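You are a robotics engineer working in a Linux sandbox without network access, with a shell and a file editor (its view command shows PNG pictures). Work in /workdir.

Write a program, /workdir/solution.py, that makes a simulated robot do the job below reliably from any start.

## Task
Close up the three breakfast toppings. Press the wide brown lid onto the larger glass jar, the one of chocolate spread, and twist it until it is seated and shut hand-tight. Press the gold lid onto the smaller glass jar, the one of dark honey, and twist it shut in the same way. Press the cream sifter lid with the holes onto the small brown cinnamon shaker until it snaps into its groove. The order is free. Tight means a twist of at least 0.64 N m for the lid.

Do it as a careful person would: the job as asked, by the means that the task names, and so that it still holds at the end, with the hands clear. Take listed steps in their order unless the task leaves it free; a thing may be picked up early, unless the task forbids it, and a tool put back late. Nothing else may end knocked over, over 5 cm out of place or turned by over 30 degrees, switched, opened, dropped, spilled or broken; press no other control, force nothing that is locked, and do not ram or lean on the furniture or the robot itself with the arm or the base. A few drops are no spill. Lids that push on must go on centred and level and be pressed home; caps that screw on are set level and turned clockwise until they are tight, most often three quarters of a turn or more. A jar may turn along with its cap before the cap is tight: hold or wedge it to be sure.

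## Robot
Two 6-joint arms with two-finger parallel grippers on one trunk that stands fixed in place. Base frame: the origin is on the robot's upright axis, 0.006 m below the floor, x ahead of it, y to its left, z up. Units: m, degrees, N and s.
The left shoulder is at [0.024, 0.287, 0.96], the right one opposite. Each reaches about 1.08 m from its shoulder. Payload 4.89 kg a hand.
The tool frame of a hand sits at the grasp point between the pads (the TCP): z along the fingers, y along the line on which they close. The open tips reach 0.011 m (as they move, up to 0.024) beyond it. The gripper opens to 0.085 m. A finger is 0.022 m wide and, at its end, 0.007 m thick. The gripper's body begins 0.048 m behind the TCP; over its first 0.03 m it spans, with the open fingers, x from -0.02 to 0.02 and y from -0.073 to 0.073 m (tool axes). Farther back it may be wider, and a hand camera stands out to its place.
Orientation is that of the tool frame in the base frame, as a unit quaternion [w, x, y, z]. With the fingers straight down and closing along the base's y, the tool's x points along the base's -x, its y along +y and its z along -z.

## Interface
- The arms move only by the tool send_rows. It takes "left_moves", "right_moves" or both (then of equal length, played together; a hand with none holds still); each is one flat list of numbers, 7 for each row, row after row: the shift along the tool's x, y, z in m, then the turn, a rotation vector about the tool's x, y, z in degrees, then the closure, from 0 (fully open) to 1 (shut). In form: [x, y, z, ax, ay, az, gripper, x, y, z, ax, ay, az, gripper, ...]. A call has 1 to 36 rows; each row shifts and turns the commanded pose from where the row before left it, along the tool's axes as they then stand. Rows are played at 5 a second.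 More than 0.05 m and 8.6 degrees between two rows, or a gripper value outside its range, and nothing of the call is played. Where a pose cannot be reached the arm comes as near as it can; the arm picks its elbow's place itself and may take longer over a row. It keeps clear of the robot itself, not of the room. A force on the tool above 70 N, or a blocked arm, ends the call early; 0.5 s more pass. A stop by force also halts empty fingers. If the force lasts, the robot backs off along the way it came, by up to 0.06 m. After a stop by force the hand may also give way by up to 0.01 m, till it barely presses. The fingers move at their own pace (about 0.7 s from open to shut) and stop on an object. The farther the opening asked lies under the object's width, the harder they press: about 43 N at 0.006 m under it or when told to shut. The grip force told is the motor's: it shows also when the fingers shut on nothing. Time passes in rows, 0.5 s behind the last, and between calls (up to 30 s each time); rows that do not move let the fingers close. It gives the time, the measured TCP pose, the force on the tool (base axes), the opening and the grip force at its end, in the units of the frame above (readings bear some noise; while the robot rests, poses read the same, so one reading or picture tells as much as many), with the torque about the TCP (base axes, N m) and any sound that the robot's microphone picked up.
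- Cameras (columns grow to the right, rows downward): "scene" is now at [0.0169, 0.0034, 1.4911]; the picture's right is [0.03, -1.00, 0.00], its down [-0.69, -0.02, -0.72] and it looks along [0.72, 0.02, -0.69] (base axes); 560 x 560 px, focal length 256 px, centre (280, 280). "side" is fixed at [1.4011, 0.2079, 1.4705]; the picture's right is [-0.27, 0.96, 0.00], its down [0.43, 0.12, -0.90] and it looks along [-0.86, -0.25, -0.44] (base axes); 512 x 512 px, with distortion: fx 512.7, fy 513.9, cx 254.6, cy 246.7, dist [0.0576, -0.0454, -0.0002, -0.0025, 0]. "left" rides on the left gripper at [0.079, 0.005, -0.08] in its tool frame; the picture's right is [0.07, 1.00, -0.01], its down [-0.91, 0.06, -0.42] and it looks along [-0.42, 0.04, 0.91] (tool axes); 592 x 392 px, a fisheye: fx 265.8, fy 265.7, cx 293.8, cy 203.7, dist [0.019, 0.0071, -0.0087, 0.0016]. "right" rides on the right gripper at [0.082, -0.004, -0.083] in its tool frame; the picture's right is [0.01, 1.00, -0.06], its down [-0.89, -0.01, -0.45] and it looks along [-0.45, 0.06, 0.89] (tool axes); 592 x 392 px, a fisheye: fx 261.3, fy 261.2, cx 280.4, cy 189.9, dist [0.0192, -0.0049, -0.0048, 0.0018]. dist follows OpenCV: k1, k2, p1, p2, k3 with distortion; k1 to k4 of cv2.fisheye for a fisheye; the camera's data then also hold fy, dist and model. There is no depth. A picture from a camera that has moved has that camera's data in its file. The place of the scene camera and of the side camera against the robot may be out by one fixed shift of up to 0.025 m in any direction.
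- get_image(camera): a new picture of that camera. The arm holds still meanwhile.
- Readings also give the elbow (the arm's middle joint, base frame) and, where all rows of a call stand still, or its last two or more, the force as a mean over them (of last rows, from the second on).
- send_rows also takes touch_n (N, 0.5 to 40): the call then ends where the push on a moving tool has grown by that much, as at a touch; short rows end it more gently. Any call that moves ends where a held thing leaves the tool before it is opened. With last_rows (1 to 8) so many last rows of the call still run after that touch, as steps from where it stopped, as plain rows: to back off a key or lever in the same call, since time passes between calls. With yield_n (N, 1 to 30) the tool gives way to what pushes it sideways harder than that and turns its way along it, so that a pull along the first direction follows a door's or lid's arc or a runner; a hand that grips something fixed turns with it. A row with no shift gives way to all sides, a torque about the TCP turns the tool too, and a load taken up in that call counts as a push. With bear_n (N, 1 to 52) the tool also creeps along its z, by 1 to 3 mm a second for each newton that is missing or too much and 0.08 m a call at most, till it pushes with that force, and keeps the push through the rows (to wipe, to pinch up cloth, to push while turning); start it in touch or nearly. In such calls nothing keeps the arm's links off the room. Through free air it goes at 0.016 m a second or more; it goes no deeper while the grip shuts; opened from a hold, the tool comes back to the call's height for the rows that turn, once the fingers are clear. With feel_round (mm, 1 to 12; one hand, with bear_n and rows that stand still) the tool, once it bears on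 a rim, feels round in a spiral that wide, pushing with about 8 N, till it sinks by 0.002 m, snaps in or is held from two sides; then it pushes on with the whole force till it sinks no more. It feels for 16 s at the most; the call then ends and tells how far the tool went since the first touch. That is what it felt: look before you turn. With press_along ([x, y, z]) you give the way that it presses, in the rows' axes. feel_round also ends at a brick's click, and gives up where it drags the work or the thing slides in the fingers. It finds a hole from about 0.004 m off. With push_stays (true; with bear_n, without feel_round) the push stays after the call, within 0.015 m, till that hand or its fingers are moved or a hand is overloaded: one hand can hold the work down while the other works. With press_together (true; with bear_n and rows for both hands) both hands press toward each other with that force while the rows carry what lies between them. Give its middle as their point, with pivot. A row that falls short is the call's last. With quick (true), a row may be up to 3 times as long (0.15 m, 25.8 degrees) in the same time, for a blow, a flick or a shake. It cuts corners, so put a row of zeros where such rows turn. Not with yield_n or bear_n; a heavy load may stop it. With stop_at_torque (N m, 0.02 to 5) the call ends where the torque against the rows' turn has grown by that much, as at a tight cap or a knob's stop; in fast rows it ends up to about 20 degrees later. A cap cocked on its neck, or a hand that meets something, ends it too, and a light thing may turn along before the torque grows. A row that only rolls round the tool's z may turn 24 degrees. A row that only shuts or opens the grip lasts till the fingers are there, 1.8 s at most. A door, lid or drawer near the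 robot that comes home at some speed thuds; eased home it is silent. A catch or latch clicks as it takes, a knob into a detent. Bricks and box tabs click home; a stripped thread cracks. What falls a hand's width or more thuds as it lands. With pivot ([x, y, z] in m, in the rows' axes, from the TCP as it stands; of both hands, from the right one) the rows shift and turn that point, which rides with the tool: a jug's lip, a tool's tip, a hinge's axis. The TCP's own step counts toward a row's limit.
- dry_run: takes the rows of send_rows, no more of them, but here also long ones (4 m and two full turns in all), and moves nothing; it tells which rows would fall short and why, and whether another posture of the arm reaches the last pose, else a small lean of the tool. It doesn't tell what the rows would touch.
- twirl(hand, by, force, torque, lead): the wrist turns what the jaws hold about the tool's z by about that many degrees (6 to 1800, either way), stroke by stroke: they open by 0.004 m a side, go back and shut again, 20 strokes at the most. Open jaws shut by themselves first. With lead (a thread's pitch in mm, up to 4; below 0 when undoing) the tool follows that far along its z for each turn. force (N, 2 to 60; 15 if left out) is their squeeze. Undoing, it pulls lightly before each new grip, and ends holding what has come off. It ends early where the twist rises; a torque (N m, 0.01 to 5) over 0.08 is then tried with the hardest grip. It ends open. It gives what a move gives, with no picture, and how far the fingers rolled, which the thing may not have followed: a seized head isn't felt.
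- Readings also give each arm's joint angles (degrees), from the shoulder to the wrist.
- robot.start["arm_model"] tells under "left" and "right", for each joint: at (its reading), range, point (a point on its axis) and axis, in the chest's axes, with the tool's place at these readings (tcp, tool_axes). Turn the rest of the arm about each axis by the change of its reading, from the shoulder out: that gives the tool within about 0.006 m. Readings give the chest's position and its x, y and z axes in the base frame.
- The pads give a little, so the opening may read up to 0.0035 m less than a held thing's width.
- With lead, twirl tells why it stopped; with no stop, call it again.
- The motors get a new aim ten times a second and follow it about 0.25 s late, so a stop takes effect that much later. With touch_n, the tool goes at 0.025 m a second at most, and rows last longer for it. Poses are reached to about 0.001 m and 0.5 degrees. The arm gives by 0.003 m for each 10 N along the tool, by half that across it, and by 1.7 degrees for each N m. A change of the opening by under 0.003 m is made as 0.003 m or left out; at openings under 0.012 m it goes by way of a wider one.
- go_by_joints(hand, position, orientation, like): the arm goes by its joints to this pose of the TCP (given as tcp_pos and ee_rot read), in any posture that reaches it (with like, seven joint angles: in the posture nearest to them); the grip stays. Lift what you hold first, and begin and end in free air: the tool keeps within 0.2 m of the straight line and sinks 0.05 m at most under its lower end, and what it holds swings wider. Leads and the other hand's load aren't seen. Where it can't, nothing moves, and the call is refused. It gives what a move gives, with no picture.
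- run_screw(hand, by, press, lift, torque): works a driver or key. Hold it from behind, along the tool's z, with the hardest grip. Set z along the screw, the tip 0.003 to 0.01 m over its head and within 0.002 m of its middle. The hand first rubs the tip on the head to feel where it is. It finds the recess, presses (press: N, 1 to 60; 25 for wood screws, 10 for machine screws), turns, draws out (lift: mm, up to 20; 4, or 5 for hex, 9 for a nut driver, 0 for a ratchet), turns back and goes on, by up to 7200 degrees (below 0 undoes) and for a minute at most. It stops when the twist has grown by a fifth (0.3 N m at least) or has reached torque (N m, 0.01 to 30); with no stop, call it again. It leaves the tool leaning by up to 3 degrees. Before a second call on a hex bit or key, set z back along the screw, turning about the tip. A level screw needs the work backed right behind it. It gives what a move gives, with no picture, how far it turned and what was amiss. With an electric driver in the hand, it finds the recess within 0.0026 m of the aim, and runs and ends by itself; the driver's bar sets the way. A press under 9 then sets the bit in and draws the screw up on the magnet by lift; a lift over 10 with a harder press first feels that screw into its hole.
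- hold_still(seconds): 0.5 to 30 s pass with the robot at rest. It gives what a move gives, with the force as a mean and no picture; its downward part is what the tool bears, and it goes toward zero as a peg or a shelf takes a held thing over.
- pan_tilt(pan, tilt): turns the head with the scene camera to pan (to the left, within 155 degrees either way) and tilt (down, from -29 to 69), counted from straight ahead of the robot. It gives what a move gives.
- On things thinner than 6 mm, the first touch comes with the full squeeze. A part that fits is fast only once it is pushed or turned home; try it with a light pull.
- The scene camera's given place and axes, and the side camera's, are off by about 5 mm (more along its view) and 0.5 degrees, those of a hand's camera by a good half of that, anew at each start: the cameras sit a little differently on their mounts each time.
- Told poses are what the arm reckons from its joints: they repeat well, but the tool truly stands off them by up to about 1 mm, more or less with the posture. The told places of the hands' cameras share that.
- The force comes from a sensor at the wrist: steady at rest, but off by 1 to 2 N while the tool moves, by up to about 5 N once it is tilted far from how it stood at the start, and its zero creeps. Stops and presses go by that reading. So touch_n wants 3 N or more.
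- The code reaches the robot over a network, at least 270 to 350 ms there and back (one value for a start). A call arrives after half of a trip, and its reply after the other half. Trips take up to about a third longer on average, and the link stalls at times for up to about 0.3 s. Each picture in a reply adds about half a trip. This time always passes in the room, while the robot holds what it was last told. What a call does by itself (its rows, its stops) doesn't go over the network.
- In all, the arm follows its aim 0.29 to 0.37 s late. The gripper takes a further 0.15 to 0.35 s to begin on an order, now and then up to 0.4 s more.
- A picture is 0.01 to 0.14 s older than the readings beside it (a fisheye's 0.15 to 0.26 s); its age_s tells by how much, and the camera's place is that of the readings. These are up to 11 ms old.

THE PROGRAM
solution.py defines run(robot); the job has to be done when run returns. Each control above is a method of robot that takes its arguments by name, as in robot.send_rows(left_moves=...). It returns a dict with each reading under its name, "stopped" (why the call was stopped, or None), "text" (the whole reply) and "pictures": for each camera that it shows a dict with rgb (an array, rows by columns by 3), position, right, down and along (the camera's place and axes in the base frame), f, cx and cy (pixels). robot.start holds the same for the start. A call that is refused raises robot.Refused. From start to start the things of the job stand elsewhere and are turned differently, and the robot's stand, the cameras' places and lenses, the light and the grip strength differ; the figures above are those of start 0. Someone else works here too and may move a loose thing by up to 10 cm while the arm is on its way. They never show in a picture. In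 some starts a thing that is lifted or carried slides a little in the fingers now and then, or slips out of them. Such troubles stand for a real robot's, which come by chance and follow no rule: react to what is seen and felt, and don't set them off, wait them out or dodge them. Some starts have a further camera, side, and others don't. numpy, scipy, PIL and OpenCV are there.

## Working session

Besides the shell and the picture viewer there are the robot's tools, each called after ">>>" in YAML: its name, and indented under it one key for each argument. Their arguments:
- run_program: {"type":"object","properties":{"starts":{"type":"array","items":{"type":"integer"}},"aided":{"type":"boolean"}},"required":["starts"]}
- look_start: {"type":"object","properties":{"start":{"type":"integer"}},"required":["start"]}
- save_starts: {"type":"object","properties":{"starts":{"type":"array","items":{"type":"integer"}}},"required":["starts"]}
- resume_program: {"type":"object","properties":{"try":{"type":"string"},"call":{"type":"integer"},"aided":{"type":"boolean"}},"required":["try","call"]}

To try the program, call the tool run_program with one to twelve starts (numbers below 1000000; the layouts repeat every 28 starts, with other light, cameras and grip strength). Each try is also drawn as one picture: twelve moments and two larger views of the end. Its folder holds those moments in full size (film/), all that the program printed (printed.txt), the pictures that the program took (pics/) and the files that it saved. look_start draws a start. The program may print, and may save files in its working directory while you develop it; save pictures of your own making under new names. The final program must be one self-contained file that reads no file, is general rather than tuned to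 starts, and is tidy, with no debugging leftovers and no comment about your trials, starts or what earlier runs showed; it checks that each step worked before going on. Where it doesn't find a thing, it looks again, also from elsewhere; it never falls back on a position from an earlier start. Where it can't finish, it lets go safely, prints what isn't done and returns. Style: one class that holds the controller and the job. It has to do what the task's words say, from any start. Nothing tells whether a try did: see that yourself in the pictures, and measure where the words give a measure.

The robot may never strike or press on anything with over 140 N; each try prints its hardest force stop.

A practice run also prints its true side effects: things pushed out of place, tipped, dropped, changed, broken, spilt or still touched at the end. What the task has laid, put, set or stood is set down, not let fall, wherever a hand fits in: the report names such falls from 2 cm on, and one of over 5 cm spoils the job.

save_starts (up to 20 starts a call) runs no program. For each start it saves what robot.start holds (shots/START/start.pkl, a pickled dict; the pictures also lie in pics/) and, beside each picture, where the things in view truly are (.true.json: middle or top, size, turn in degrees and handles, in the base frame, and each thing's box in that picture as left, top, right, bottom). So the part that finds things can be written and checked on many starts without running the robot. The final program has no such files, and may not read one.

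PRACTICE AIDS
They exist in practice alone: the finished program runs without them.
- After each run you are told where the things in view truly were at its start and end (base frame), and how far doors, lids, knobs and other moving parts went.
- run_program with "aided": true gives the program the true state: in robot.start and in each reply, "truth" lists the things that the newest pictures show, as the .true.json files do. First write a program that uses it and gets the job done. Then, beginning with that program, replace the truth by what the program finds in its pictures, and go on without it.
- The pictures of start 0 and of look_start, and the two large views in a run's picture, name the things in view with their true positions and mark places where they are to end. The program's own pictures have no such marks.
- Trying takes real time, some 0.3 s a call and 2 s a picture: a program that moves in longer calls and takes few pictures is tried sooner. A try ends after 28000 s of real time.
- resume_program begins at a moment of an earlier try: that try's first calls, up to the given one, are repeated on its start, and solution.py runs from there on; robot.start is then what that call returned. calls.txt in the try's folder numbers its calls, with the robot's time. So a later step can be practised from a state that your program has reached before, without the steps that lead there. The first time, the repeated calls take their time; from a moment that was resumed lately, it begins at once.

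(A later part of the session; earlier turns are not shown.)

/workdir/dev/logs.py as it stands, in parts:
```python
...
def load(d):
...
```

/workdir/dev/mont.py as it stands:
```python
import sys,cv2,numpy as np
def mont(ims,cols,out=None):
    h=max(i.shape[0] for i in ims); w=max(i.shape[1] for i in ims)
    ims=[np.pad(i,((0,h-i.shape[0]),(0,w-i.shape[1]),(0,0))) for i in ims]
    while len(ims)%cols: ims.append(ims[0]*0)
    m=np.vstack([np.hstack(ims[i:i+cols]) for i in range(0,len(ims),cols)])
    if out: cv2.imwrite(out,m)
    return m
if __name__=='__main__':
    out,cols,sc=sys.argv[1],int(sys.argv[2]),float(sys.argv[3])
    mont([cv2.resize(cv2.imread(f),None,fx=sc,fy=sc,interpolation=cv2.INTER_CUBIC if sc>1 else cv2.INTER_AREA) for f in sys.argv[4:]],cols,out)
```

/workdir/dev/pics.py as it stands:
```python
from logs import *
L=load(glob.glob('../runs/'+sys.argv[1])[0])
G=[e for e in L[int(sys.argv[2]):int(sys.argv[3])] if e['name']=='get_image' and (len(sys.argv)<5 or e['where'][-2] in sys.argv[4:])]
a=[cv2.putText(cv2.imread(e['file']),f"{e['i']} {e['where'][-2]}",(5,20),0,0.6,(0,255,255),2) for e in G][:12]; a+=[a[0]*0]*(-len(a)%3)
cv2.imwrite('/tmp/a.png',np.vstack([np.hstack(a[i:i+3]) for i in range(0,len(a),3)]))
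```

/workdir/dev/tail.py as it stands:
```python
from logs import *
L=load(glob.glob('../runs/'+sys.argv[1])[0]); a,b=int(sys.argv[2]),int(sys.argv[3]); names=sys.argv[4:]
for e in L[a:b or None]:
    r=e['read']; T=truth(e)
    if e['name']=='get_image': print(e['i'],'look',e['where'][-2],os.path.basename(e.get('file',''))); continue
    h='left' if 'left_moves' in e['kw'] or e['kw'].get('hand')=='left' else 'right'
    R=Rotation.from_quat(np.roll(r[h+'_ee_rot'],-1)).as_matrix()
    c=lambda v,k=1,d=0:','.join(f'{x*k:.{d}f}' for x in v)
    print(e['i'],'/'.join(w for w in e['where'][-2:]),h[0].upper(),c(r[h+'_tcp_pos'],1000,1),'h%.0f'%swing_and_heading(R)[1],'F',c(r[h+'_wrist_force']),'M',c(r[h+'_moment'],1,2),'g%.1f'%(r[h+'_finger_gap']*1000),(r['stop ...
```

>>> run_program:
  starts: [57,58,60,62,63,65,70,71,72,73,76,83]

```text
start 57: the program ran to its end; ended at 665 s after 288 calls; force stops 0; side effects: none; picture: runs/026_start57/film.png
truly, at the start (base frame, m): cinnamon shaker middle [0.504, 0.122, 0.937], turned -103.0 degrees; choc spread jar middle [0.705, -0.267, 0.969], turned -171.0 degrees; honey jar middle [0.815, -0.19, 0.962], turned 74.0 degrees; breakfast bowl middle [0.571, -0.063, 0.948], turned 21.0 degrees; sifter lid middle [0.567, 0.208, 0.922], turned -4.0 degrees; lid middle [0.597, -0.287, 0.924], turned -1.0 degrees; spoon middle [0.564, -0.19, 0.922], turned -12.0 degrees
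truly, at the end (base frame, m): cinnamon shaker middle [0.501, 0.122, 0.937], turned -103.0 degrees; choc spread jar middle [0.705, -0.268, 0.969], turned -173.0 degrees; honey jar middle [0.814, -0.193, 0.962], turned 74.0 degrees; glass measuring jug middle [0.604, 0.402, 0.961], turned -51.0 degrees; eggshell middle [0.688, 0.321, 0.936], turned -4.0 degrees; eggshell middle [0.651, 0.298, 0.927], turned -2.0 degrees; canister lid middle [0.818, 0.411, 1.049], turned 5.0 degrees; lid middle [0.705, -0.268, 1.018], turned 88.0 degrees; apple middle [0.779, -0.635, 0.945], turned 66.0 degrees; oats canister middle [0.818, 0.411, 0.973], turned 5.0 degrees; half-cup measure middle [0.699, 0.204, 0.93], turned -138.0 degrees; sifter lid middle [0.501, 0.122, 0.964], turned -4.0 degrees; kitchen scale middle [0.529, -0.814, 0.923], turned -93.0 degrees; spoon middle [0.564, -0.19, 0.922], turned -12.0 degrees; kitchen scale tare button middle [0.44, -0.864, 0.933], slid to -0.0 (shut 0.0, open 0.002); small plastic cup middle [0.709, 0.089, 0.932], turned -3.0 degrees
truly, parts that move: kitchen scale tare button slides from 0 (shut) to 2 (open) mm: -0 at the start, -0 to -0 on the way, -0 at the end; top utensil unit drawer slides from 0 (shut) to 445 (open) mm: 0 at the start, 0 to 0 on the way, 0 at the end; pantry cupboard drawer slides from 0 (shut) to 445 (open) mm: 0 at the start, 0 to 0 on the way, 0 at the end
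|picked sif 70 0.92 |d 3.2 |f 25.0 |f 40.0 |end 4.3 |picked bro 50 0.63 |slid 20 20 |slid 20 19 |d 14.2 |slid -19 19 Setback: the brown lid has turned in the fingers.
|picked bro 140 0.6 |d 13.5 |pressed 13.5 |269:0.33 |274:1.24 |picked gol -60 0.79 |d 7.8 |pressed 7.9 |273:1.21

start 58: the program ran to its end; ended at 587 s after 266 calls; force stops 0; side effects: none; picture: runs/026_start58/film.png
truly, at the start (base frame, m): cinnamon shaker middle [0.475, 0.25, 0.933], turned 22.0 degrees; choc spread jar middle [0.742, -0.114, 0.965], turned -59.0 degrees; honey jar middle [0.851, -0.046, 0.958], turned -9.0 degrees; breakfast bowl middle [0.521, 0.058, 0.943], turned 33.0 degrees; sifter lid middle [0.575, 0.321, 0.917], turned 1.0 degrees; glass measuring jug middle [0.48, 0.477, 0.957], turned -47.0 degrees; lid middle [0.633, -0.25, 0.92], turned 2.0 degrees; spoon middle [0.583, -0.085, 0.918], turned -1.0 degrees; eggshell middle [0.613, 0.398, 0.923], turned -30.0 degrees; half-cup measure middle [0.663, 0.303, 0.926], turned -114.0 degrees
truly, at the end (base frame, m): cinnamon shaker middle [0.475, 0.249, 0.933], turned 22.0 degrees; choc spread jar middle [0.741, -0.115, 0.965], turned -59.0 degrees; honey jar middle [0.85, -0.05, 0.958], turned -4.0 degrees; glass measuring jug middle [0.48, 0.477, 0.957], turned -47.0 degrees; canister lid middle [0.727, 0.535, 1.044], turned -18.0 degrees; eggshell middle [0.613, 0.398, 0.923], turned -30.0 degrees; sifter lid middle [0.475, 0.249, 0.959], turned 1.0 degrees; eggshell middle [0.654, 0.433, 0.932], turned 3.0 degrees; half-cup measure middle [0.663, 0.303, 0.926], turned -114.0 degrees; kitchen scale middle [0.644, -0.713, 0.919], turned -86.0 degrees; oats canister middle [0.727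, 0.535, 0.969], turned -18.0 degrees; kitchen scale tare button middle [0.562, -0.774, 0.929], slid to -0.0 (shut 0.0, open 0.002); blue-rimmed ramekin middle [0.803, 0.279, 0.941], turned 70.0 degrees; small plastic cup middle [0.758, 0.194, 0.928], turned -36.0 degrees; quarter-cup measure middle [0.692, 0.143, 0.921], turned 135.0 degrees; breakfast bowl middle [0.521, 0.058, 0.943], turned 33.0 degrees
truly, parts that move: kitchen scale tare button slides from 0 (shut) to 2 (open) mm: -0 at the start, -0 to -0 on the way, -0 at the end; pantry cupboard drawer slides from 0 (shut) to 445 (open) mm: 0 at the start, 0 to 0 on the way, 0 at the end; top utensil unit drawer slides from 0 (shut) to 445 (open) mm: 0 at the start, 0 to 0 on the way, 0 at the end
|picked sif 20 0.85 |d 3.3 |f 25.0 |end 4.0 |picked bro -90 0.48 |d 13.4 |pressed 13.4 |272:0.96 |carry r hon 38 |picked gol 100 0.74 |d 7.6 |pressed 7.6 |267:1.06 |carry r hon 30

start 60: the program ran to its end; ended at 637 s after 273 calls; force stops 0; side effects: none; picture: runs/026_start60/film.png
truly, at the start (base frame, m): cinnamon shaker middle [0.466, 0.139, 0.934], turned 23.0 degrees; choc spread jar middle [0.699, -0.225, 0.966], turned -44.0 degrees; honey jar middle [0.844, -0.043, 0.959], turned -170.0 degrees; lid middle [0.607, -0.284, 0.921], turned -10.0 degrees; spoon middle [0.495, -0.17, 0.919], turned 43.0 degrees; lid middle [0.677, -0.379, 0.918], turned -5.0 degrees; breakfast bowl middle [0.513, 0.011, 0.944], turned -21.0 degrees; sifter lid middle [0.515, 0.257, 0.918], turned -3.0 degrees
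truly, at the end (base frame, m): cinnamon shaker middle [0.466, 0.139, 0.934], turned 23.0 degrees; choc spread jar middle [0.698, -0.225, 0.966], turned -42.0 degrees; honey jar middle [0.844, -0.044, 0.959], turned -171.0 degrees; glass measuring jug middle [0.547, 0.368, 0.958], turned 31.0 degrees; eggshell middle [0.646, 0.344, 0.923], turned -50.0 degrees; eggshell middle [0.686, 0.334, 0.931], turned -6.0 degrees; canister lid middle [0.816, 0.438, 1.045], turned -2.0 degrees; lid middle [0.698, -0.225, 1.014], turned 82.0 degrees; half-cup measure middle [0.65, 0.186, 0.927], turned -149.0 degrees; oats canister middle [0.816, 0.438, 0.97], turned -2.0 degrees; sifter lid middle [0.466, 0.139, 0.96], turned -3.0 degrees; kitchen scale middle [0.502, -0.797, 0.92], turned -95.0 degrees; apple middle [0.816, -0.637, 0.942], turned 15.0 degrees; blue-rimmed ramekin middle [0.785, 0.247, 0.942], turned -21.0 degrees; spoon middle [0.495, -0.17, 0.919], turned 43.0 degrees; kitchen scale tare button middle [0.412, -0.845, 0.93], slid to -0.0 (shut 0.0, open 0.002)
truly, parts that move: kitchen scale tare button slides from 0 (shut) to 2 (open) mm: -0 at the start, -0 to -0 on the way, -0 at the end; pantry cupboard drawer slides from 0 (shut) to 445 (open) mm: 0 at the start, 0 to 0 on the way, 0 at the end; top utensil unit drawer slides from 0 (shut) to 445 (open) mm: 0 at the start, 0 to 0 on the way, 0 at the end
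|picked sif 60 0.9 |d 3.0 |f 25.0 |end 4.8 |picked bro 170 0.66 |d 13.6 |pressed 13.6 |269:1.27 |carry r hon 27 |picked gol -70 0.78 |d 7.3 |pressed 7.4 |273:1.24 |carry r hon 26

start 62: the program ran to its end; ended at 690 s after 327 calls; force stops 0; side effects: none; picture: runs/026_start62/film.png
truly, at the start (base frame, m): cinnamon shaker middle [0.532, 0.163, 0.932], turned -18.0 degrees; choc spread jar middle [0.883, -0.107, 0.963], turned 168.0 degrees; honey jar middle [0.887, 0.072, 0.956], turned -56.0 degrees; breakfast bowl middle [0.518, 0.012, 0.942], turned -31.0 degrees; spoon middle [0.541, -0.136, 0.916], turned 46.0 degrees; lid middle [0.563, -0.254, 0.918], turned -5.0 degrees
truly, at the end (base frame, m): cinnamon shaker middle [0.533, 0.164, 0.932], turned -19.0 degrees; choc spread jar middle [0.881, -0.111, 0.963], turned 168.0 degrees; honey jar middle [0.887, 0.071, 0.956], turned -58.0 degrees; glass measuring jug middle [0.517, 0.382, 0.956], turned 23.0 degrees; canister lid middle [0.74, 0.501, 1.043], turned -50.0 degrees; eggshell middle [0.696, 0.355, 0.93], turned -3.0 degrees; oats canister middle [0.74, 0.501, 0.967], turned -50.0 degrees; sifter lid middle [0.533, 0.164, 0.958], turned 1.0 degrees; eggshell middle [0.738, 0.34, 0.921], turned -26.0 degrees; kitchen scale middle [0.574, -0.784, 0.917], turned -91.0 degrees; half-cup measure middle [0.714, 0.227, 0.925], turned -162.0 degrees; kitchen scale tare button middle [0.486, -0.837, 0.927], slid to -0.0 (shut 0.0, open 0.002); apple middle [0.879, -0.607, 0.943], turned 19.0 degrees; small plastic cup middle [0.75, 0.123, 0.927], turned -45.0 degrees; spoon middle [0.541, -0.136, 0.916], turned 46.0 degrees
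truly, parts that move: kitchen scale tare button slides from 0 (shut) to 2 (open) mm: -0 at the start, -0 to -0 on the way, -0 at the end; top utensil unit drawer slides from 0 (shut) to 445 (open) mm: 0 at the start, 0 to 0 on the way, 0 at the end; pantry cupboard drawer slides from 0 (shut) to 445 (open) mm: 0 at the start, 0 to 0 on the way, 0 at the end
|picked sif 40 0.85 |d 3.1 |f 25.0 |end 4.6 |carry r cho 8 |picked bro 170 0.66 |slid 5 7 |d 14.1 |slid 5 7 |pressed 14.1 |269:0.83 |272:1.27 |carry r cho 8 |carry r hon 27 |picked gol -70 0.79 |d 7.6 |pressed 7.6 |270:0.47 |275:1.22 |carry r hon 27

start 63: the program ran to its end; ended at 681 s after 299 calls; force stops 0; side effects: none; picture: runs/026_start63/film.png
truly, at the start (base frame, m): cinnamon shaker middle [0.458, 0.211, 0.937], turned -115.0 degrees; choc spread jar middle [0.706, -0.104, 0.969], turned 23.0 degrees; honey jar middle [0.783, 0.161, 0.962], turned 4.0 degrees; sifter lid middle [0.473, 0.308, 0.921], turned 2.0 degrees; glass measuring jug middle [0.461, 0.447, 0.961], turned -18.0 degrees; eggshell middle [0.564, 0.324, 0.927], turned -24.0 degrees; half-cup measure middle [0.636, 0.274, 0.93], turned -159.0 degrees; eggshell middle [0.599, 0.414, 0.935], turned 3.0 degrees; quarter-cup measure middle [0.582, 0.144, 0.925], turned 141.0 degrees; canister lid middle [0.64, 0.557, 1.048], turned 61.0 degrees; small plastic cup middle [0.697, 0.192, 0.932], turned 53.0 degrees; breakfast bowl middle [0.462, 0.026, 0.947], turned 10.0 degrees; spoon middle [0.541, -0.124, 0.922], turned 54.0 degrees; oats canister middle [0.64, 0.557, 0.973], turned 61.0 degrees; blue-rimmed ramekin middle [0.783, 0.289, 0.945], turned 72.0 degrees; lid middle [0.601, -0.264, 0.924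], turned 5.0 degrees
truly, at the end (base frame, m): cinnamon shaker middle [0.458, 0.211, 0.937], turned -115.0 degrees; choc spread jar middle [0.707, -0.102, 0.969], turned 20.0 degrees; honey jar middle [0.784, 0.158, 0.962], turned 0.0 degrees; canister lid middle [0.64, 0.557, 1.048], turned 61.0 degrees; glass measuring jug middle [0.461, 0.447, 0.961], turned -18.0 degrees; eggshell middle [0.599, 0.414, 0.935], turned 3.0 degrees; eggshell middle [0.564, 0.324, 0.927], turned -24.0 degrees; oats canister middle [0.64, 0.557, 0.973], turned 61.0 degrees; half-cup measure middle [0.636, 0.274, 0.93], turned -159.0 degrees; sifter lid middle [0.458, 0.211, 0.963], turned 2.0 degrees; kitchen scale middle [0.604, -0.733, 0.923], turned -85.0 degrees; kitchen scale tare button middle [0.523, -0.795, 0.933], slid to -0.0 (shut 0.0, open 0.002); blue-rimmed ramekin middle [0.783, 0.289, 0.945], turned 72.0 degrees; small plastic cup middle [0.697, 0.192, 0.932], turned 53.0 degrees; lid middle [0.784, 0.158, 1.006], turned 86.0 degrees; quarter-cup measure middle [0.582, 0.144, 0.925], turned 141.0 degrees
truly, parts that move: kitchen scale tare button slides from 0 (shut) to 2 (open) mm: -0 at the start, -0 to -0 on the way, -0 at the end; pantry cupboard drawer slides from 0 (shut) to 445 (open) mm: 0 at the start, 0 to 0 on the way, 0 at the end; top utensil unit drawer slides from 0 (shut) to 445 (open) mm: 0 at the start, 0 to 0 on the way, 0 at the end
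|picked sif 40 0.84 |d 0.3 tt|f 25.0 |f 40.0 |end 4.6 |picked bro 170 0.71 |d 13.3 |pressed 12.9 |277:1.14 |carry r cho 7 |carry r hon 28 |picked gol 170 0.73 |d 7.3 |pressed 7.3 |277:1.19 |carry r hon 28 |carry r cho 7

start 65: the program ran to its end; ended at 655 s after 305 calls; force stops 0; side effects: none; picture: runs/026_start65/film.png
truly, at the start (base frame, m): cinnamon shaker middle [0.49, 0.205, 0.924], turned 125.0 degrees; choc spread jar middle [0.825, -0.147, 0.956], turned 76.0 degrees; honey jar middle [0.933, -0.069, 0.949], turned 81.0 degrees; breakfast bowl middle [0.516, 0.043, 0.934], turned -38.0 degrees; sifter lid middle [0.522, 0.335, 0.908], turned 4.0 degrees; half-cup measure middle [0.678, 0.253, 0.917], turned -142.0 degrees; quarter-cup measure middle [0.694, 0.098, 0.912], turned 119.0 degrees; eggshell middle [0.609, 0.357, 0.913], turned 26.0 degrees; small plastic cup middle [0.768, 0.201, 0.919], turned 8.0 degrees; glass measuring jug middle [0.541, 0.45, 0.948], turned 19.0 degrees; eggshell middle [0.678, 0.405, 0.922], turned 0.0 degrees; lid middle [0.685, -0.266, 0.911], turned 7.0 degrees; spoon middle [0.617, -0.128, 0.909], turned 47.0 degrees; blue-rimmed ramekin middle [0.848, 0.251, 0.932], turned 13.0 degrees
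truly, at the end (base frame, m): cinnamon shaker middle [0.49, 0.205, 0.924], turned 124.0 degrees; choc spread jar middle [0.825, -0.148, 0.956], turned 80.0 degrees; honey jar middle [0.927, -0.067, 0.949], turned 91.0 degrees; glass measuring jug middle [0.541, 0.45, 0.948], turned 19.0 degrees; eggshell middle [0.609, 0.357, 0.913], turned 26.0 degrees; eggshell middle [0.678, 0.405, 0.922], turned 0.0 degrees; canister lid middle [0.74, 0.571, 1.035], turned -21.0 degrees; sifter lid middle [0.49, 0.205, 0.95], turned 4.0 degrees; half-cup measure middle [0.678, 0.253, 0.917], turned -142.0 degrees; kitchen scale middle [0.622, -0.74, 0.91], turned -88.0 degrees; oats canister middle [0.74, 0.571, 0.96], turned -21.0 degrees; kitchen scale tare button middle [0.538, -0.798, 0.92], slid to -0.0 (shut 0.0, open 0.002); small plastic cup middle [0.768, 0.201, 0.919], turned 8.0 degrees; apple middle [0.872, -0.527, 0.931], turned -12.0 degrees; blue-rimmed ramekin middle [0.848, 0.251, 0.932], turned 13.0 degrees
truly, parts that move: kitchen scale tare button slides from 0 (shut) to 2 (open) mm: -0 at the start, -0 to -0 on the way, -0 at the end; pantry cupboard drawer slides from 0 (shut) to 445 (open) mm: 0 at the start, 0 to 0 on the way, 0 at the end; top utensil unit drawer slides from 0 (shut) to 445 (open) mm: 0 at the start, 0 to 0 on the way, 0 at the end
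|picked sif 50 0.9 |d 3.0 |f 25.0 |f 40.0 |end 3.8 |picked bro 170 0.64 |d 13.7 |pressed 13.6 |269:1.26 |carry r cho 15 |carry r hon 15 |picked gol -60 0.79 |d 7.2 |pressed 7.2 |268:1.19 |carry r hon 14 |carry r cho 15

start 70: the program ran to its end; ended at 703 s after 304 calls; force stops 0; side effects: none; picture: runs/026_start70/film.png
truly, at the start (base frame, m): cinnamon shaker middle [0.52, 0.17, 0.931], turned 110.0 degrees; choc spread jar middle [0.756, -0.182, 0.963], turned 151.0 degrees; honey jar middle [0.853, 0.013, 0.956], turned -159.0 degrees; breakfast bowl middle [0.535, 0.026, 0.942], turned 28.0 degrees; sifter lid middle [0.554, 0.257, 0.916], turned -2.0 degrees; quarter-cup measure middle [0.676, 0.099, 0.92], turned 143.0 degrees; half-cup measure middle [0.669, 0.228, 0.924], turned -141.0 degrees; glass measuring jug middle [0.579, 0.425, 0.955], turned -16.0 degrees; small plastic cup middle [0.737, 0.153, 0.926], turned -25.0 degrees; eggshell middle [0.684, 0.375, 0.93], turned -3.0 degrees; eggshell middle [0.707, 0.34, 0.922], turned -25.0 degrees; lid middle [0.556, -0.306, 0.918], turned 3.0 degrees; spoon middle [0.568, -0.152, 0.916], turned -10.0 degrees
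truly, at the end (base frame, m): cinnamon shaker middle [0.519, 0.169, 0.931], turned 109.0 degrees; choc spread jar middle [0.757, -0.181, 0.963], turned 148.0 degrees; honey jar middle [0.852, 0.01, 0.956], turned -162.0 degrees; glass measuring jug middle [0.579, 0.425, 0.955], turned -16.0 degrees; canister lid middle [0.791, 0.469, 1.043], turned -20.0 degrees; eggshell middle [0.684, 0.375, 0.93], turned -3.0 degrees; eggshell middle [0.707, 0.34, 0.922], turned -25.0 degrees; sifter lid middle [0.519, 0.169, 0.958], turned -2.0 degrees; half-cup measure middle [0.669, 0.228, 0.924], turned -141.0 degrees; kitchen scale middle [0.56, -0.765, 0.917], turned -92.0 degrees; oats canister middle [0.791, 0.469, 0.967], turned -20.0 degrees; kitchen scale tare button middle [0.473, -0.818, 0.927], slid to -0.0 (shut 0.0, open 0.002); apple middle [0.865, -0.588, 0.943], turned 18.0 degrees; small plastic cup middle [0.737, 0.153, 0.926], turned -25.0 degrees; lid middle [0.757, -0.181, 1.012], turned 91.0 degrees; spoon middle [0.568, -0.152, 0.916], turned -10.0 degrees
truly, parts that move: kitchen scale tare button slides from 0 (shut) to 2 (open) mm: -0 at the start, -0 to -0 on the way, -0 at the end; pantry cupboard drawer slides from 0 (shut) to 445 (open) mm: 0 at the start, 0 to 0 on the way, 0 at the end; top utensil unit drawer slides from 0 (shut) to 445 (open) mm: 0 at the start, 0 to 0 on the way, 0 at the end
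|picked sif 50 0.71 |d 0.1 tt|f 25.0 |end 4.1 |picked bro -70 0.57 |d 14.1 |pressed 14.1 |274:1.13 |carry r cho 8 |carry r hon 19 |picked gol 160 0.77 |d 7.4 |pressed 7.4 |255:0.21 |272:0.99 |carry r hon 19 |carry r cho 8

start 71: the program ran to its end; ended at 604 s after 273 calls; force stops 0; side effects: none; picture: runs/026_start71/film.png
truly, at the start (base frame, m): cinnamon shaker middle [0.496, 0.199, 0.937], turned 27.0 degrees; choc spread jar middle [0.799, -0.138, 0.969], turned -113.0 degrees; honey jar middle [0.912, 0.012, 0.962], turned 38.0 degrees; lid middle [0.52, -0.29, 0.924], turned -6.0 degrees; breakfast bowl middle [0.511, 0.068, 0.947], turned 7.0 degrees; spoon middle [0.54, -0.139, 0.922], turned 36.0 degrees; sifter lid middle [0.544, 0.296, 0.921], turned 0.0 degrees
truly, at the end (base frame, m): cinnamon shaker middle [0.496, 0.199, 0.937], turned 27.0 degrees; choc spread jar middle [0.799, -0.136, 0.969], turned -119.0 degrees; honey jar middle [0.914, 0.011, 0.962], turned 38.0 degrees; glass measuring jug middle [0.555, 0.441, 0.961], turned 39.0 degrees; eggshell middle [0.691, 0.37, 0.935], turned -4.0 degrees; canister lid middle [0.763, 0.549, 1.048], turned -7.0 degrees; sifter lid middle [0.496, 0.199, 0.963], turned 0.0 degrees; eggshell middle [0.697, 0.326, 0.926], turned -27.0 degrees; half-cup measure middle [0.65, 0.222, 0.93], turned -155.0 degrees; kitchen scale middle [0.535, -0.766, 0.923], turned -93.0 degrees; oats canister middle [0.763, 0.549, 0.973], turned -7.0 degrees; kitchen scale tare button middle [0.446, -0.816, 0.933], slid to -0.0 (shut 0.0, open 0.002); apple middle [0.845, -0.598, 0.946], turned 17.0 degrees; small plastic cup middle [0.742, 0.158, 0.932], turned 23.0 degrees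; breakfast bowl middle [0.511, 0.068, 0.947], turned 7.0 degrees; spoon middle [0.54, -0.139, 0.922], turned 36.0 degrees
truly, parts that move: kitchen scale tare button slides from 0 (shut) to 2 (open) mm: -0 at the start, -0 to -0 on the way, -0 at the end; pantry cupboard drawer slides from 0 (shut) to 445 (open) mm: 0 at the start, 0 to 0 on the way, 0 at the end; top utensil unit drawer slides from 0 (shut) to 445 (open) mm: 0 at the start, 0 to 0 on the way, 0 at the end
|picked sif 50 0.78 |d 3.1 |f 25.0 |end 4.3 |picked bro 160 0.65 |d 13.2 |pressed 13.4 |277:1.09 |carry r hon 38 |picked gol 30 0.76 |d 0.3 t|pressed 7.5 |273:1.15 |carry r hon 38

start 72: the program ran to its end; ended at 602 s after 268 calls; force stops 0; side effects: none; picture: runs/026_start72/film.png
truly, at the start (base frame, m): cinnamon shaker middle [0.487, 0.18, 0.943], turned 102.0 degrees; choc spread jar middle [0.687, -0.23, 0.974], turned 177.0 degrees; honey jar middle [0.812, -0.128, 0.967], turned 71.0 degrees; breakfast bowl middle [0.473, 0.027, 0.953], turned 9.0 degrees; spoon middle [0.484, -0.145, 0.928], turned 33.0 degrees; lid middle [0.501, -0.262, 0.929], turned 0.0 degrees; sifter lid middle [0.542, 0.286, 0.927], turned -2.0 degrees; half-cup measure middle [0.602, 0.185, 0.936], turned -138.0 degrees; glass measuring jug middle [0.491, 0.383, 0.967], turned 58.0 degrees
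truly, at the end (base frame, m): cinnamon shaker middle [0.487, 0.179, 0.943], turned 102.0 degrees; choc spread jar middle [0.686, -0.231, 0.974], turned 174.0 degrees; honey jar middle [0.809, -0.13, 0.967], turned 69.0 degrees; canister lid middle [0.711, 0.462, 1.054], turned -49.0 degrees; glass measuring jug middle [0.491, 0.383, 0.967], turned 58.0 degrees; oats canister middle [0.711, 0.462, 0.978], turned -49.0 degrees; eggshell middle [0.669, 0.335, 0.941], turned -7.0 degrees; sifter lid middle [0.487, 0.179, 0.969], turned -3.0 degrees; eggshell middle [0.679, 0.282, 0.932], turned 17.0 degrees; lid middle [0.686, -0.231, 1.023], turned 72.0 degrees; half-cup measure middle [0.602, 0.185, 0.936], turned -138.0 degrees; kitchen scale middle [0.474, -0.795, 0.928], turned -95.0 degrees; apple middle [0.813, -0.62, 0.952], turned 20.0 degrees; kitchen scale tare button middle [0.384, -0.842, 0.938], slid to -0.0 (shut 0.0, open 0.002); spoon middle [0.484, -0.145, 0.928], turned 33.0 degrees; blue-rimmed ramekin middle [0.775, 0.152, 0.951], turned 24.0 degrees
truly, parts that move: kitchen scale tare button slides from 0 (shut) to 2 (open) mm: -0 at the start, -0 to -0 on the way, -0 at the end; top utensil unit drawer slides from 0 (shut) to 445 (open) mm: 0 at the start, 0 to 0 on the way, 0 at the end; pantry cupboard drawer slides from 0 (shut) to 445 (open) mm: 0 at the start, 0 to 0 on the way, 0 at the end
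|picked sif 110 0.91 |d 3.1 |f 25.0 |end 4.4 |picked bro 170 0.58 |d 12.5 |pressed 13.6 |288:1.11 |carry r hon 5 |picked gol -70 0.74 |d 7.5 |pressed 7.5 |255:0.25 |271:1.23 |carry r hon 5

start 73: the program ran to its end; ended at 686 s after 309 calls; force stops 0; side effects: none; picture: runs/026_start73/film.png
truly, at the start (base frame, m): cinnamon shaker middle [0.405, 0.212, 0.937], turned 99.0 degrees; choc spread jar middle [0.76, 0.028, 0.969], turned 53.0 degrees; honey jar middle [0.883, -0.079, 0.962], turned 41.0 degrees; half-cup measure middle [0.594, 0.272, 0.93], turned -123.0 degrees; sifter lid middle [0.427, 0.358, 0.921], turned 7.0 degrees; glass measuring jug middle [0.407, 0.462, 0.961], turned 0.0 degrees; eggshell middle [0.587, 0.392, 0.926], turned -12.0 degrees; breakfast bowl middle [0.489, 0.097, 0.947], turned 27.0 degrees; small plastic cup middle [0.67, 0.224, 0.932], turned 3.0 degrees; eggshell middle [0.585, 0.447, 0.936], turned 5.0 degrees; spoon middle [0.524, -0.094, 0.922], turned 53.0 degrees; quarter-cup measure middle [0.653, 0.141, 0.925], turned 129.0 degrees; lid middle [0.629, -0.237, 0.924], turned 2.0 degrees; blue-rimmed ramekin middle [0.754, 0.31, 0.945], turned 15.0 degrees; canister lid middle [0.631, 0.601, 1.048], turned 53.0 degrees; oats canister middle [0.631, 0.601, 0.973], turned 53.0 degrees
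truly, at the end (base frame, m): cinnamon shaker middle [0.405, 0.212, 0.937], turned 99.0 degrees; choc spread jar middle [0.76, 0.03, 0.969], turned 59.0 degrees; honey jar middle [0.887, -0.081, 0.962], turned 46.0 degrees; canister lid middle [0.631, 0.601, 1.048], turned 53.0 degrees; eggshell middle [0.585, 0.447, 0.936], turned 5.0 degrees; eggshell middle [0.587, 0.392, 0.926], turned -12.0 degrees; glass measuring jug middle [0.407, 0.462, 0.961], turned 0.0 degrees; half-cup measure middle [0.594, 0.272, 0.93], turned -123.0 degrees; kitchen scale middle [0.617, -0.698, 0.923], turned -84.0 degrees; oats canister middle [0.631, 0.601, 0.973], turned 53.0 degrees; kitchen scale tare button middle [0.537, -0.762, 0.933], slid to -0.0 (shut 0.0, open 0.002); sifter lid middle [0.405, 0.212, 0.963], turned 5.0 degrees; small plastic cup middle [0.67, 0.224, 0.932], turned 3.0 degrees; blue-rimmed ramekin middle [0.754, 0.31, 0.945], turned 15.0 degrees; quarter-cup measure middle [0.653, 0.141, 0.925], turned 129.0 degrees; breakfast bowl middle [0.489, 0.097, 0.947], turned 27.0 degrees
truly, parts that move: kitchen scale tare button slides from 0 (shut) to 2 (open) mm: -0 at the start, -0 to -0 on the way, -0 at the end; pantry cupboard drawer slides from 0 (shut) to 445 (open) mm: 0 at the start, 0 to 0 on the way, 0 at the end; top utensil unit drawer slides from 0 (shut) to 445 (open) mm: 0 at the start, 0 to 0 on the way, 0 at the end
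|picked sif 100 0.88 |d 0.2 t|f 25.0 |end 3.9 |carry r cho 15 |picked bro 170 0.51 |d 13.8 |pressed 13.7 |266:0.96 |carry r cho 15 |carry r hon 8 |picked gol -70 0.72 |slid 10 11 |slid 10 11 |d 7.6 |slid 10 11 |pressed 7.6 |273:1.29 |carry r hon 8

start 76: the program ran to its end; ended at 752 s after 330 calls; force stops 0; side effects: none; picture: runs/026_start76/film.png
truly, at the start (base frame, m): cinnamon shaker middle [0.469, 0.302, 0.938], turned 7.0 degrees; choc spread jar middle [0.755, -0.063, 0.97], turned 115.0 degrees; honey jar middle [0.773, 0.07, 0.963], turned -25.0 degrees; glass measuring jug middle [0.44, 0.478, 0.962], turned 9.0 degrees; sifter lid middle [0.519, 0.377, 0.923], turned 5.0 degrees; breakfast bowl middle [0.468, 0.129, 0.949], turned 0.0 degrees; eggshell middle [0.589, 0.422, 0.928], turned -8.0 degrees; half-cup measure middle [0.623, 0.335, 0.931], turned -138.0 degrees; eggshell middle [0.602, 0.479, 0.936], turned 6.0 degrees; canister lid middle [0.634, 0.604, 1.05], turned 29.0 degrees; small plastic cup middle [0.701, 0.273, 0.933], turned 48.0 degrees; quarter-cup measure middle [0.653, 0.169, 0.927], turned 116.0 degrees; lid middle [0.551, -0.128, 0.925], turned 5.0 degrees; blue-rimmed ramekin middle [0.754, 0.405, 0.946], turned 28.0 degrees; oats canister middle [0.634, 0.604, 0.974], turned 29.0 degrees; spoon middle [0.591, 0.003, 0.923], turned 26.0 degrees
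truly, at the end (base frame, m): cinnamon shaker middle [0.468, 0.3, 0.938], turned 9.0 degrees; choc spread jar middle [0.755, -0.059, 0.97], turned 118.0 degrees; honey jar middle [0.773, 0.071, 0.963], turned -31.0 degrees; sifter lid middle [0.468, 0.3, 0.965], turned 7.0 degrees; canister lid middle [0.634, 0.604, 1.05], turned 29.0 degrees; glass measuring jug middle [0.44, 0.478, 0.962], turned 9.0 degrees; eggshell middle [0.589, 0.422, 0.928], turned -8.0 degrees; eggshell middle [0.602, 0.479, 0.936], turned 6.0 degrees; half-cup measure middle [0.623, 0.335, 0.932], turned -138.0 degrees; kitchen scale middle [0.646, -0.666, 0.924], turned -83.0 degrees; kitchen scale tare button middle [0.568, -0.731, 0.934], slid to -0.0 (shut 0.0, open 0.002); oats canister middle [0.634, 0.604, 0.974], turned 29.0 degrees; small plastic cup middle [0.701, 0.273, 0.933], turned 48.0 degrees; blue-rimmed ramekin middle [0.754, 0.405, 0.946], turned 28.0 degrees; breakfast bowl middle [0.468, 0.129, 0.949], turned 0.0 degrees; quarter-cup measure middle [0.653, 0.169, 0.927], turned 116.0 degrees
truly, parts that move: kitchen scale tare button slides from 0 (shut) to 2 (open) mm: -0 at the start, -0 to -0 on the way, -0 at the end; pantry cupboard drawer slides from 0 (shut) to 445 (open) mm: 0 at the start, 0 to 0 on the way, 0 at the end; top utensil unit drawer slides from 0 (shut) to 445 (open) mm: 0 at the start, 0 to 0 on the way, 0 at the end
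|picked sif 60 0.65 |d 2.8 |f 25.0 |f 40.0 |end 4.2 |picked bro 170 0.5 |d 13.6 |pressed 14.0 |272:1.02 |carry r cho 10 |carry r hon 19 Setback: the right hand fell short: out of reach.
|picked gol 10 0.78 |d 0.0 ttt|pressed 7.4 |270:0.21 |284:1.07 |carry r hon 18 |carry r cho 10

start 83: the program ran to its end; ended at 680 s after 315 calls; force stops 0; side effects: none; picture: runs/026_start83/film.png
truly, at the start (base frame, m): cinnamon shaker middle [0.531, 0.202, 0.934], turned -2.0 degrees; choc spread jar middle [0.724, -0.126, 0.966], turned 86.0 degrees; honey jar middle [0.886, 0.014, 0.959], turned -133.0 degrees; sifter lid middle [0.565, 0.307, 0.918], turned -8.0 degrees; half-cup measure middle [0.683, 0.223, 0.927], turned -171.0 degrees; lid middle [0.629, -0.216, 0.921], turned -5.0 degrees; breakfast bowl middle [0.525, -0.018, 0.944], turned 32.0 degrees; glass measuring jug middle [0.635, 0.44, 0.958], turned 40.0 degrees; eggshell middle [0.713, 0.359, 0.931], turned -5.0 degrees; eggshell middle [0.733, 0.324, 0.924], turned 8.0 degrees; spoon middle [0.584, -0.122, 0.919], turned 36.0 degrees; quarter-cup measure middle [0.707, 0.048, 0.922], turned 103.0 degrees; small plastic cup middle [0.773, 0.094, 0.929], turned 19.0 degrees; lid middle [0.717, -0.36, 0.918], turned 0.0 degrees; canister lid middle [0.783, 0.478, 1.045], turned 49.0 degrees; blue-rimmed ramekin middle [0.856, 0.208, 0.942], turned -35.0 degrees
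truly, at the end (base frame, m): cinnamon shaker middle [0.532, 0.203, 0.934], turned -2.0 degrees; choc spread jar middle [0.724, -0.129, 0.966], turned 85.0 degrees; honey jar middle [0.888, 0.01, 0.959], turned -131.0 degrees; glass measuring jug middle [0.635, 0.44, 0.958], turned 40.0 degrees; canister lid middle [0.783, 0.478, 1.045], turned 49.0 degrees; sifter lid middle [0.532, 0.203, 0.96], turned -7.0 degrees; eggshell middle [0.713, 0.359, 0.931], turned -5.0 degrees; eggshell middle [0.733, 0.324, 0.924], turned 8.0 degrees; oats canister middle [0.783, 0.478, 0.97], turned 49.0 degrees; kitchen scale middle [0.547, -0.775, 0.92], turned -94.0 degrees; half-cup measure middle [0.683, 0.223, 0.927], turned -171.0 degrees; kitchen scale tare button middle [0.457, -0.824, 0.93], slid to -0.0 (shut 0.0, open 0.002); apple middle [0.858, -0.61, 0.942], turned 16.0 degrees; lid middle [0.724, -0.129, 1.014], turned 85.0 degrees
truly, parts that move: kitchen scale tare button slides from 0 (shut) to 2 (open) mm: -0 at the start, -0 to -0 on the way, -0 at the end; top utensil unit drawer slides from 0 (shut) to 445 (open) mm: 0 at the start, 0 to 0 on the way, 0 at the end; pantry cupboard drawer slides from 0 (shut) to 445 (open) mm: 0 at the start, 0 to 0 on the way, 0 at the end
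|picked sif 70 0.8 |slid -3 -4 |slid -3 -4 |d 2.8 |f 25.0 |end 4.1 |carry r cho 11 |picked bro 130 0.53 |d 13.0 |pressed 13.1 |270:1.32 |carry r cho 11 |carry r hon 47 |picked gol -20 0.77 |d 7.4 |pressed 7.4 |271:1.23 |carry r hon 47
```

```bash
cd /workdir/dev && python - <<'EOF'
from logs import *
import subprocess
for run,a,b in (('026_start76',7,2),('026_start57',10,9)):
    L=load('../runs/'+run)
    I=[e['i'] for e in L if e['where'][:3]==['do_what_is_left','attempt','let_go']]
    print(subprocess.run(['python','tail.py',run,str(I[0]-a),str(I[0]+b)],capture_output=True,text=True).stdout)
    if run[-2:]=='76':
        for e in L[I[0]-a:I[0]]:
            if 'right_moves' in e['kw']: print(e['i'],len(e['kw']['right_moves'])//7,e['read']['right_joint angles'])
            if 'places' in e: print({k[:3]:v for k,v in e['places'].items()})
    else: subprocess.run(['python','pics.py',run,str(I[0]-12),str(I[0]+12)])
EOF
```

```text
188 shut/stay R 773.1,70.1,984.2 h160 F -1,0,0 M 0.01,-0.10,0.00 g69.1   
189 look look 226_right.png
190 carry_jar/move R 772.6,69.7,988.7 h160 F -1,0,-4 M 0.00,-0.08,-0.01 g69.1   
191 carry_jar/move R 622.6,-87.9,1000.3 h160 F 1,2,19 M -0.02,-0.26,0.02 g60.5   
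192 carry_jar/feel R 621.9,-88.4,1004.3 h160 F -0,2,8 M -0.02,-0.09,-0.07 g55.5 stopped in row 3 (right hand):  
193 open/stay R 621.6,-89.1,1007.9 h160 F -1,-0,-0 M 0.11,-0.09,0.03 g84.9   
194 rise/move R 623.8,-88.4,1067.5 h160 F -0,1,-0 M -0.02,-0.08,-0.07 g84.9   
195 open/stay R 623.7,-88.4,1067.4 h160 F -0,1,-1 M -0.06,-0.08,-0.08 g84.9   
196 rise/move R 623.7,-88.3,1075.0 h160 F -1,1,-1 M -0.08,-0.10,-0.06 g84.9   

188 2 [33.0, 47.2, 0.0, 58.3, 128.2, 117.3, -132.6]
{'sif': None, 'bro': None, 'gol': array([ 0.7346, -0.168 ]), 'cin': array([0.4686, 0.3021]), 'cho': array([ 0.8456, -0.0888]), 'hon': array([0.7728, 0.0702])}
190 4 [33.0, 46.9, 0.0, 58.1, 127.7, 117.3, -132.6]
191 19 [27.9, 18.6, 0.0, 103.9, 148.9, 115.3, -137.7]
192 12 [27.9, 18.3, 0.0, 103.7, 148.1, 115.4, -137.7]
193 1 [27.9, 17.9, 0.0, 103.5, 147.6, 115.6, -137.7]
194 6 [27.7, 14.6, 0.0, 97.7, 137.5, 115.2, -137.7]
89 look look 113_right.png
90 set_lid_on/move R 757.9,-199.6,1072.3 h50 F -1,-1,-0 M 0.17,-0.11,-0.01 g72.5   
91 look look 116_right.png
92 set_lid_on/move R 705.3,-266.8,1055.3 h50 F -0,-1,0 M 0.12,-0.10,0.01 g72.5   
93 look check_load 118_right.png
94 set_lid_on/nudge R 705.2,-266.8,1018.5 h50 F 1,-1,1 M 0.10,0.10,0.00 g72.5 stopped in row 26 (right hand)  
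95 look check_load 120_right.png
96 close_jar/stay R 705.2,-266.8,1018.4 h50 F -0,-1,10 M 0.08,0.14,0.03 g72.5   
97 ease_off/stay R 705.3,-266.8,1018.4 h50 F 1,-1,0 M 0.11,0.07,0.02 g72.5   
98 look check_load 124_right.png
99 put_down/stay R 705.3,-266.8,1018.4 h50 F 1,-0,0 M 0.04,0.06,0.02 g72.5   
100 rise/move R 705.0,-266.8,1045.1 h50 F -0,-1,-1 M 0.12,-0.03,-0.03 g72.5   
101 travel/move R 595.6,-286.1,1043.5 h50 F 1,-0,-1 M 0.05,0.08,-0.01 g72.5   
102 put_down/move R 596.4,-285.1,959.2 h50 F 0,-1,-0 M 0.17,-0.01,0.02 g72.5   
103 put_down/feel R 596.4,-284.9,929.4 h50 F 0,-1,0 M 0.06,0.01,0.01 g72.5 stopped in row 16 (right hand)  
104 open/stay R 596.4,-284.9,929.4 h50 F 0,-1,-0 M 0.10,-0.01,0.01 g84.8   
105 rise/move R 596.3,-284.6,1073.6 h50 F -0,-1,-1 M 0.14,-0.06,-0.02 g85.3   
106 open/stay L 551.5,399.9,1214.7 h0 F 1,0,-0 M -0.04,0.15,-0.01 g85.3   
107 travel/move R 521.2,-501.0,1153.8 h50 F -0,-0,-0 M 0.00,-0.04,-0.01 g84.8   
```

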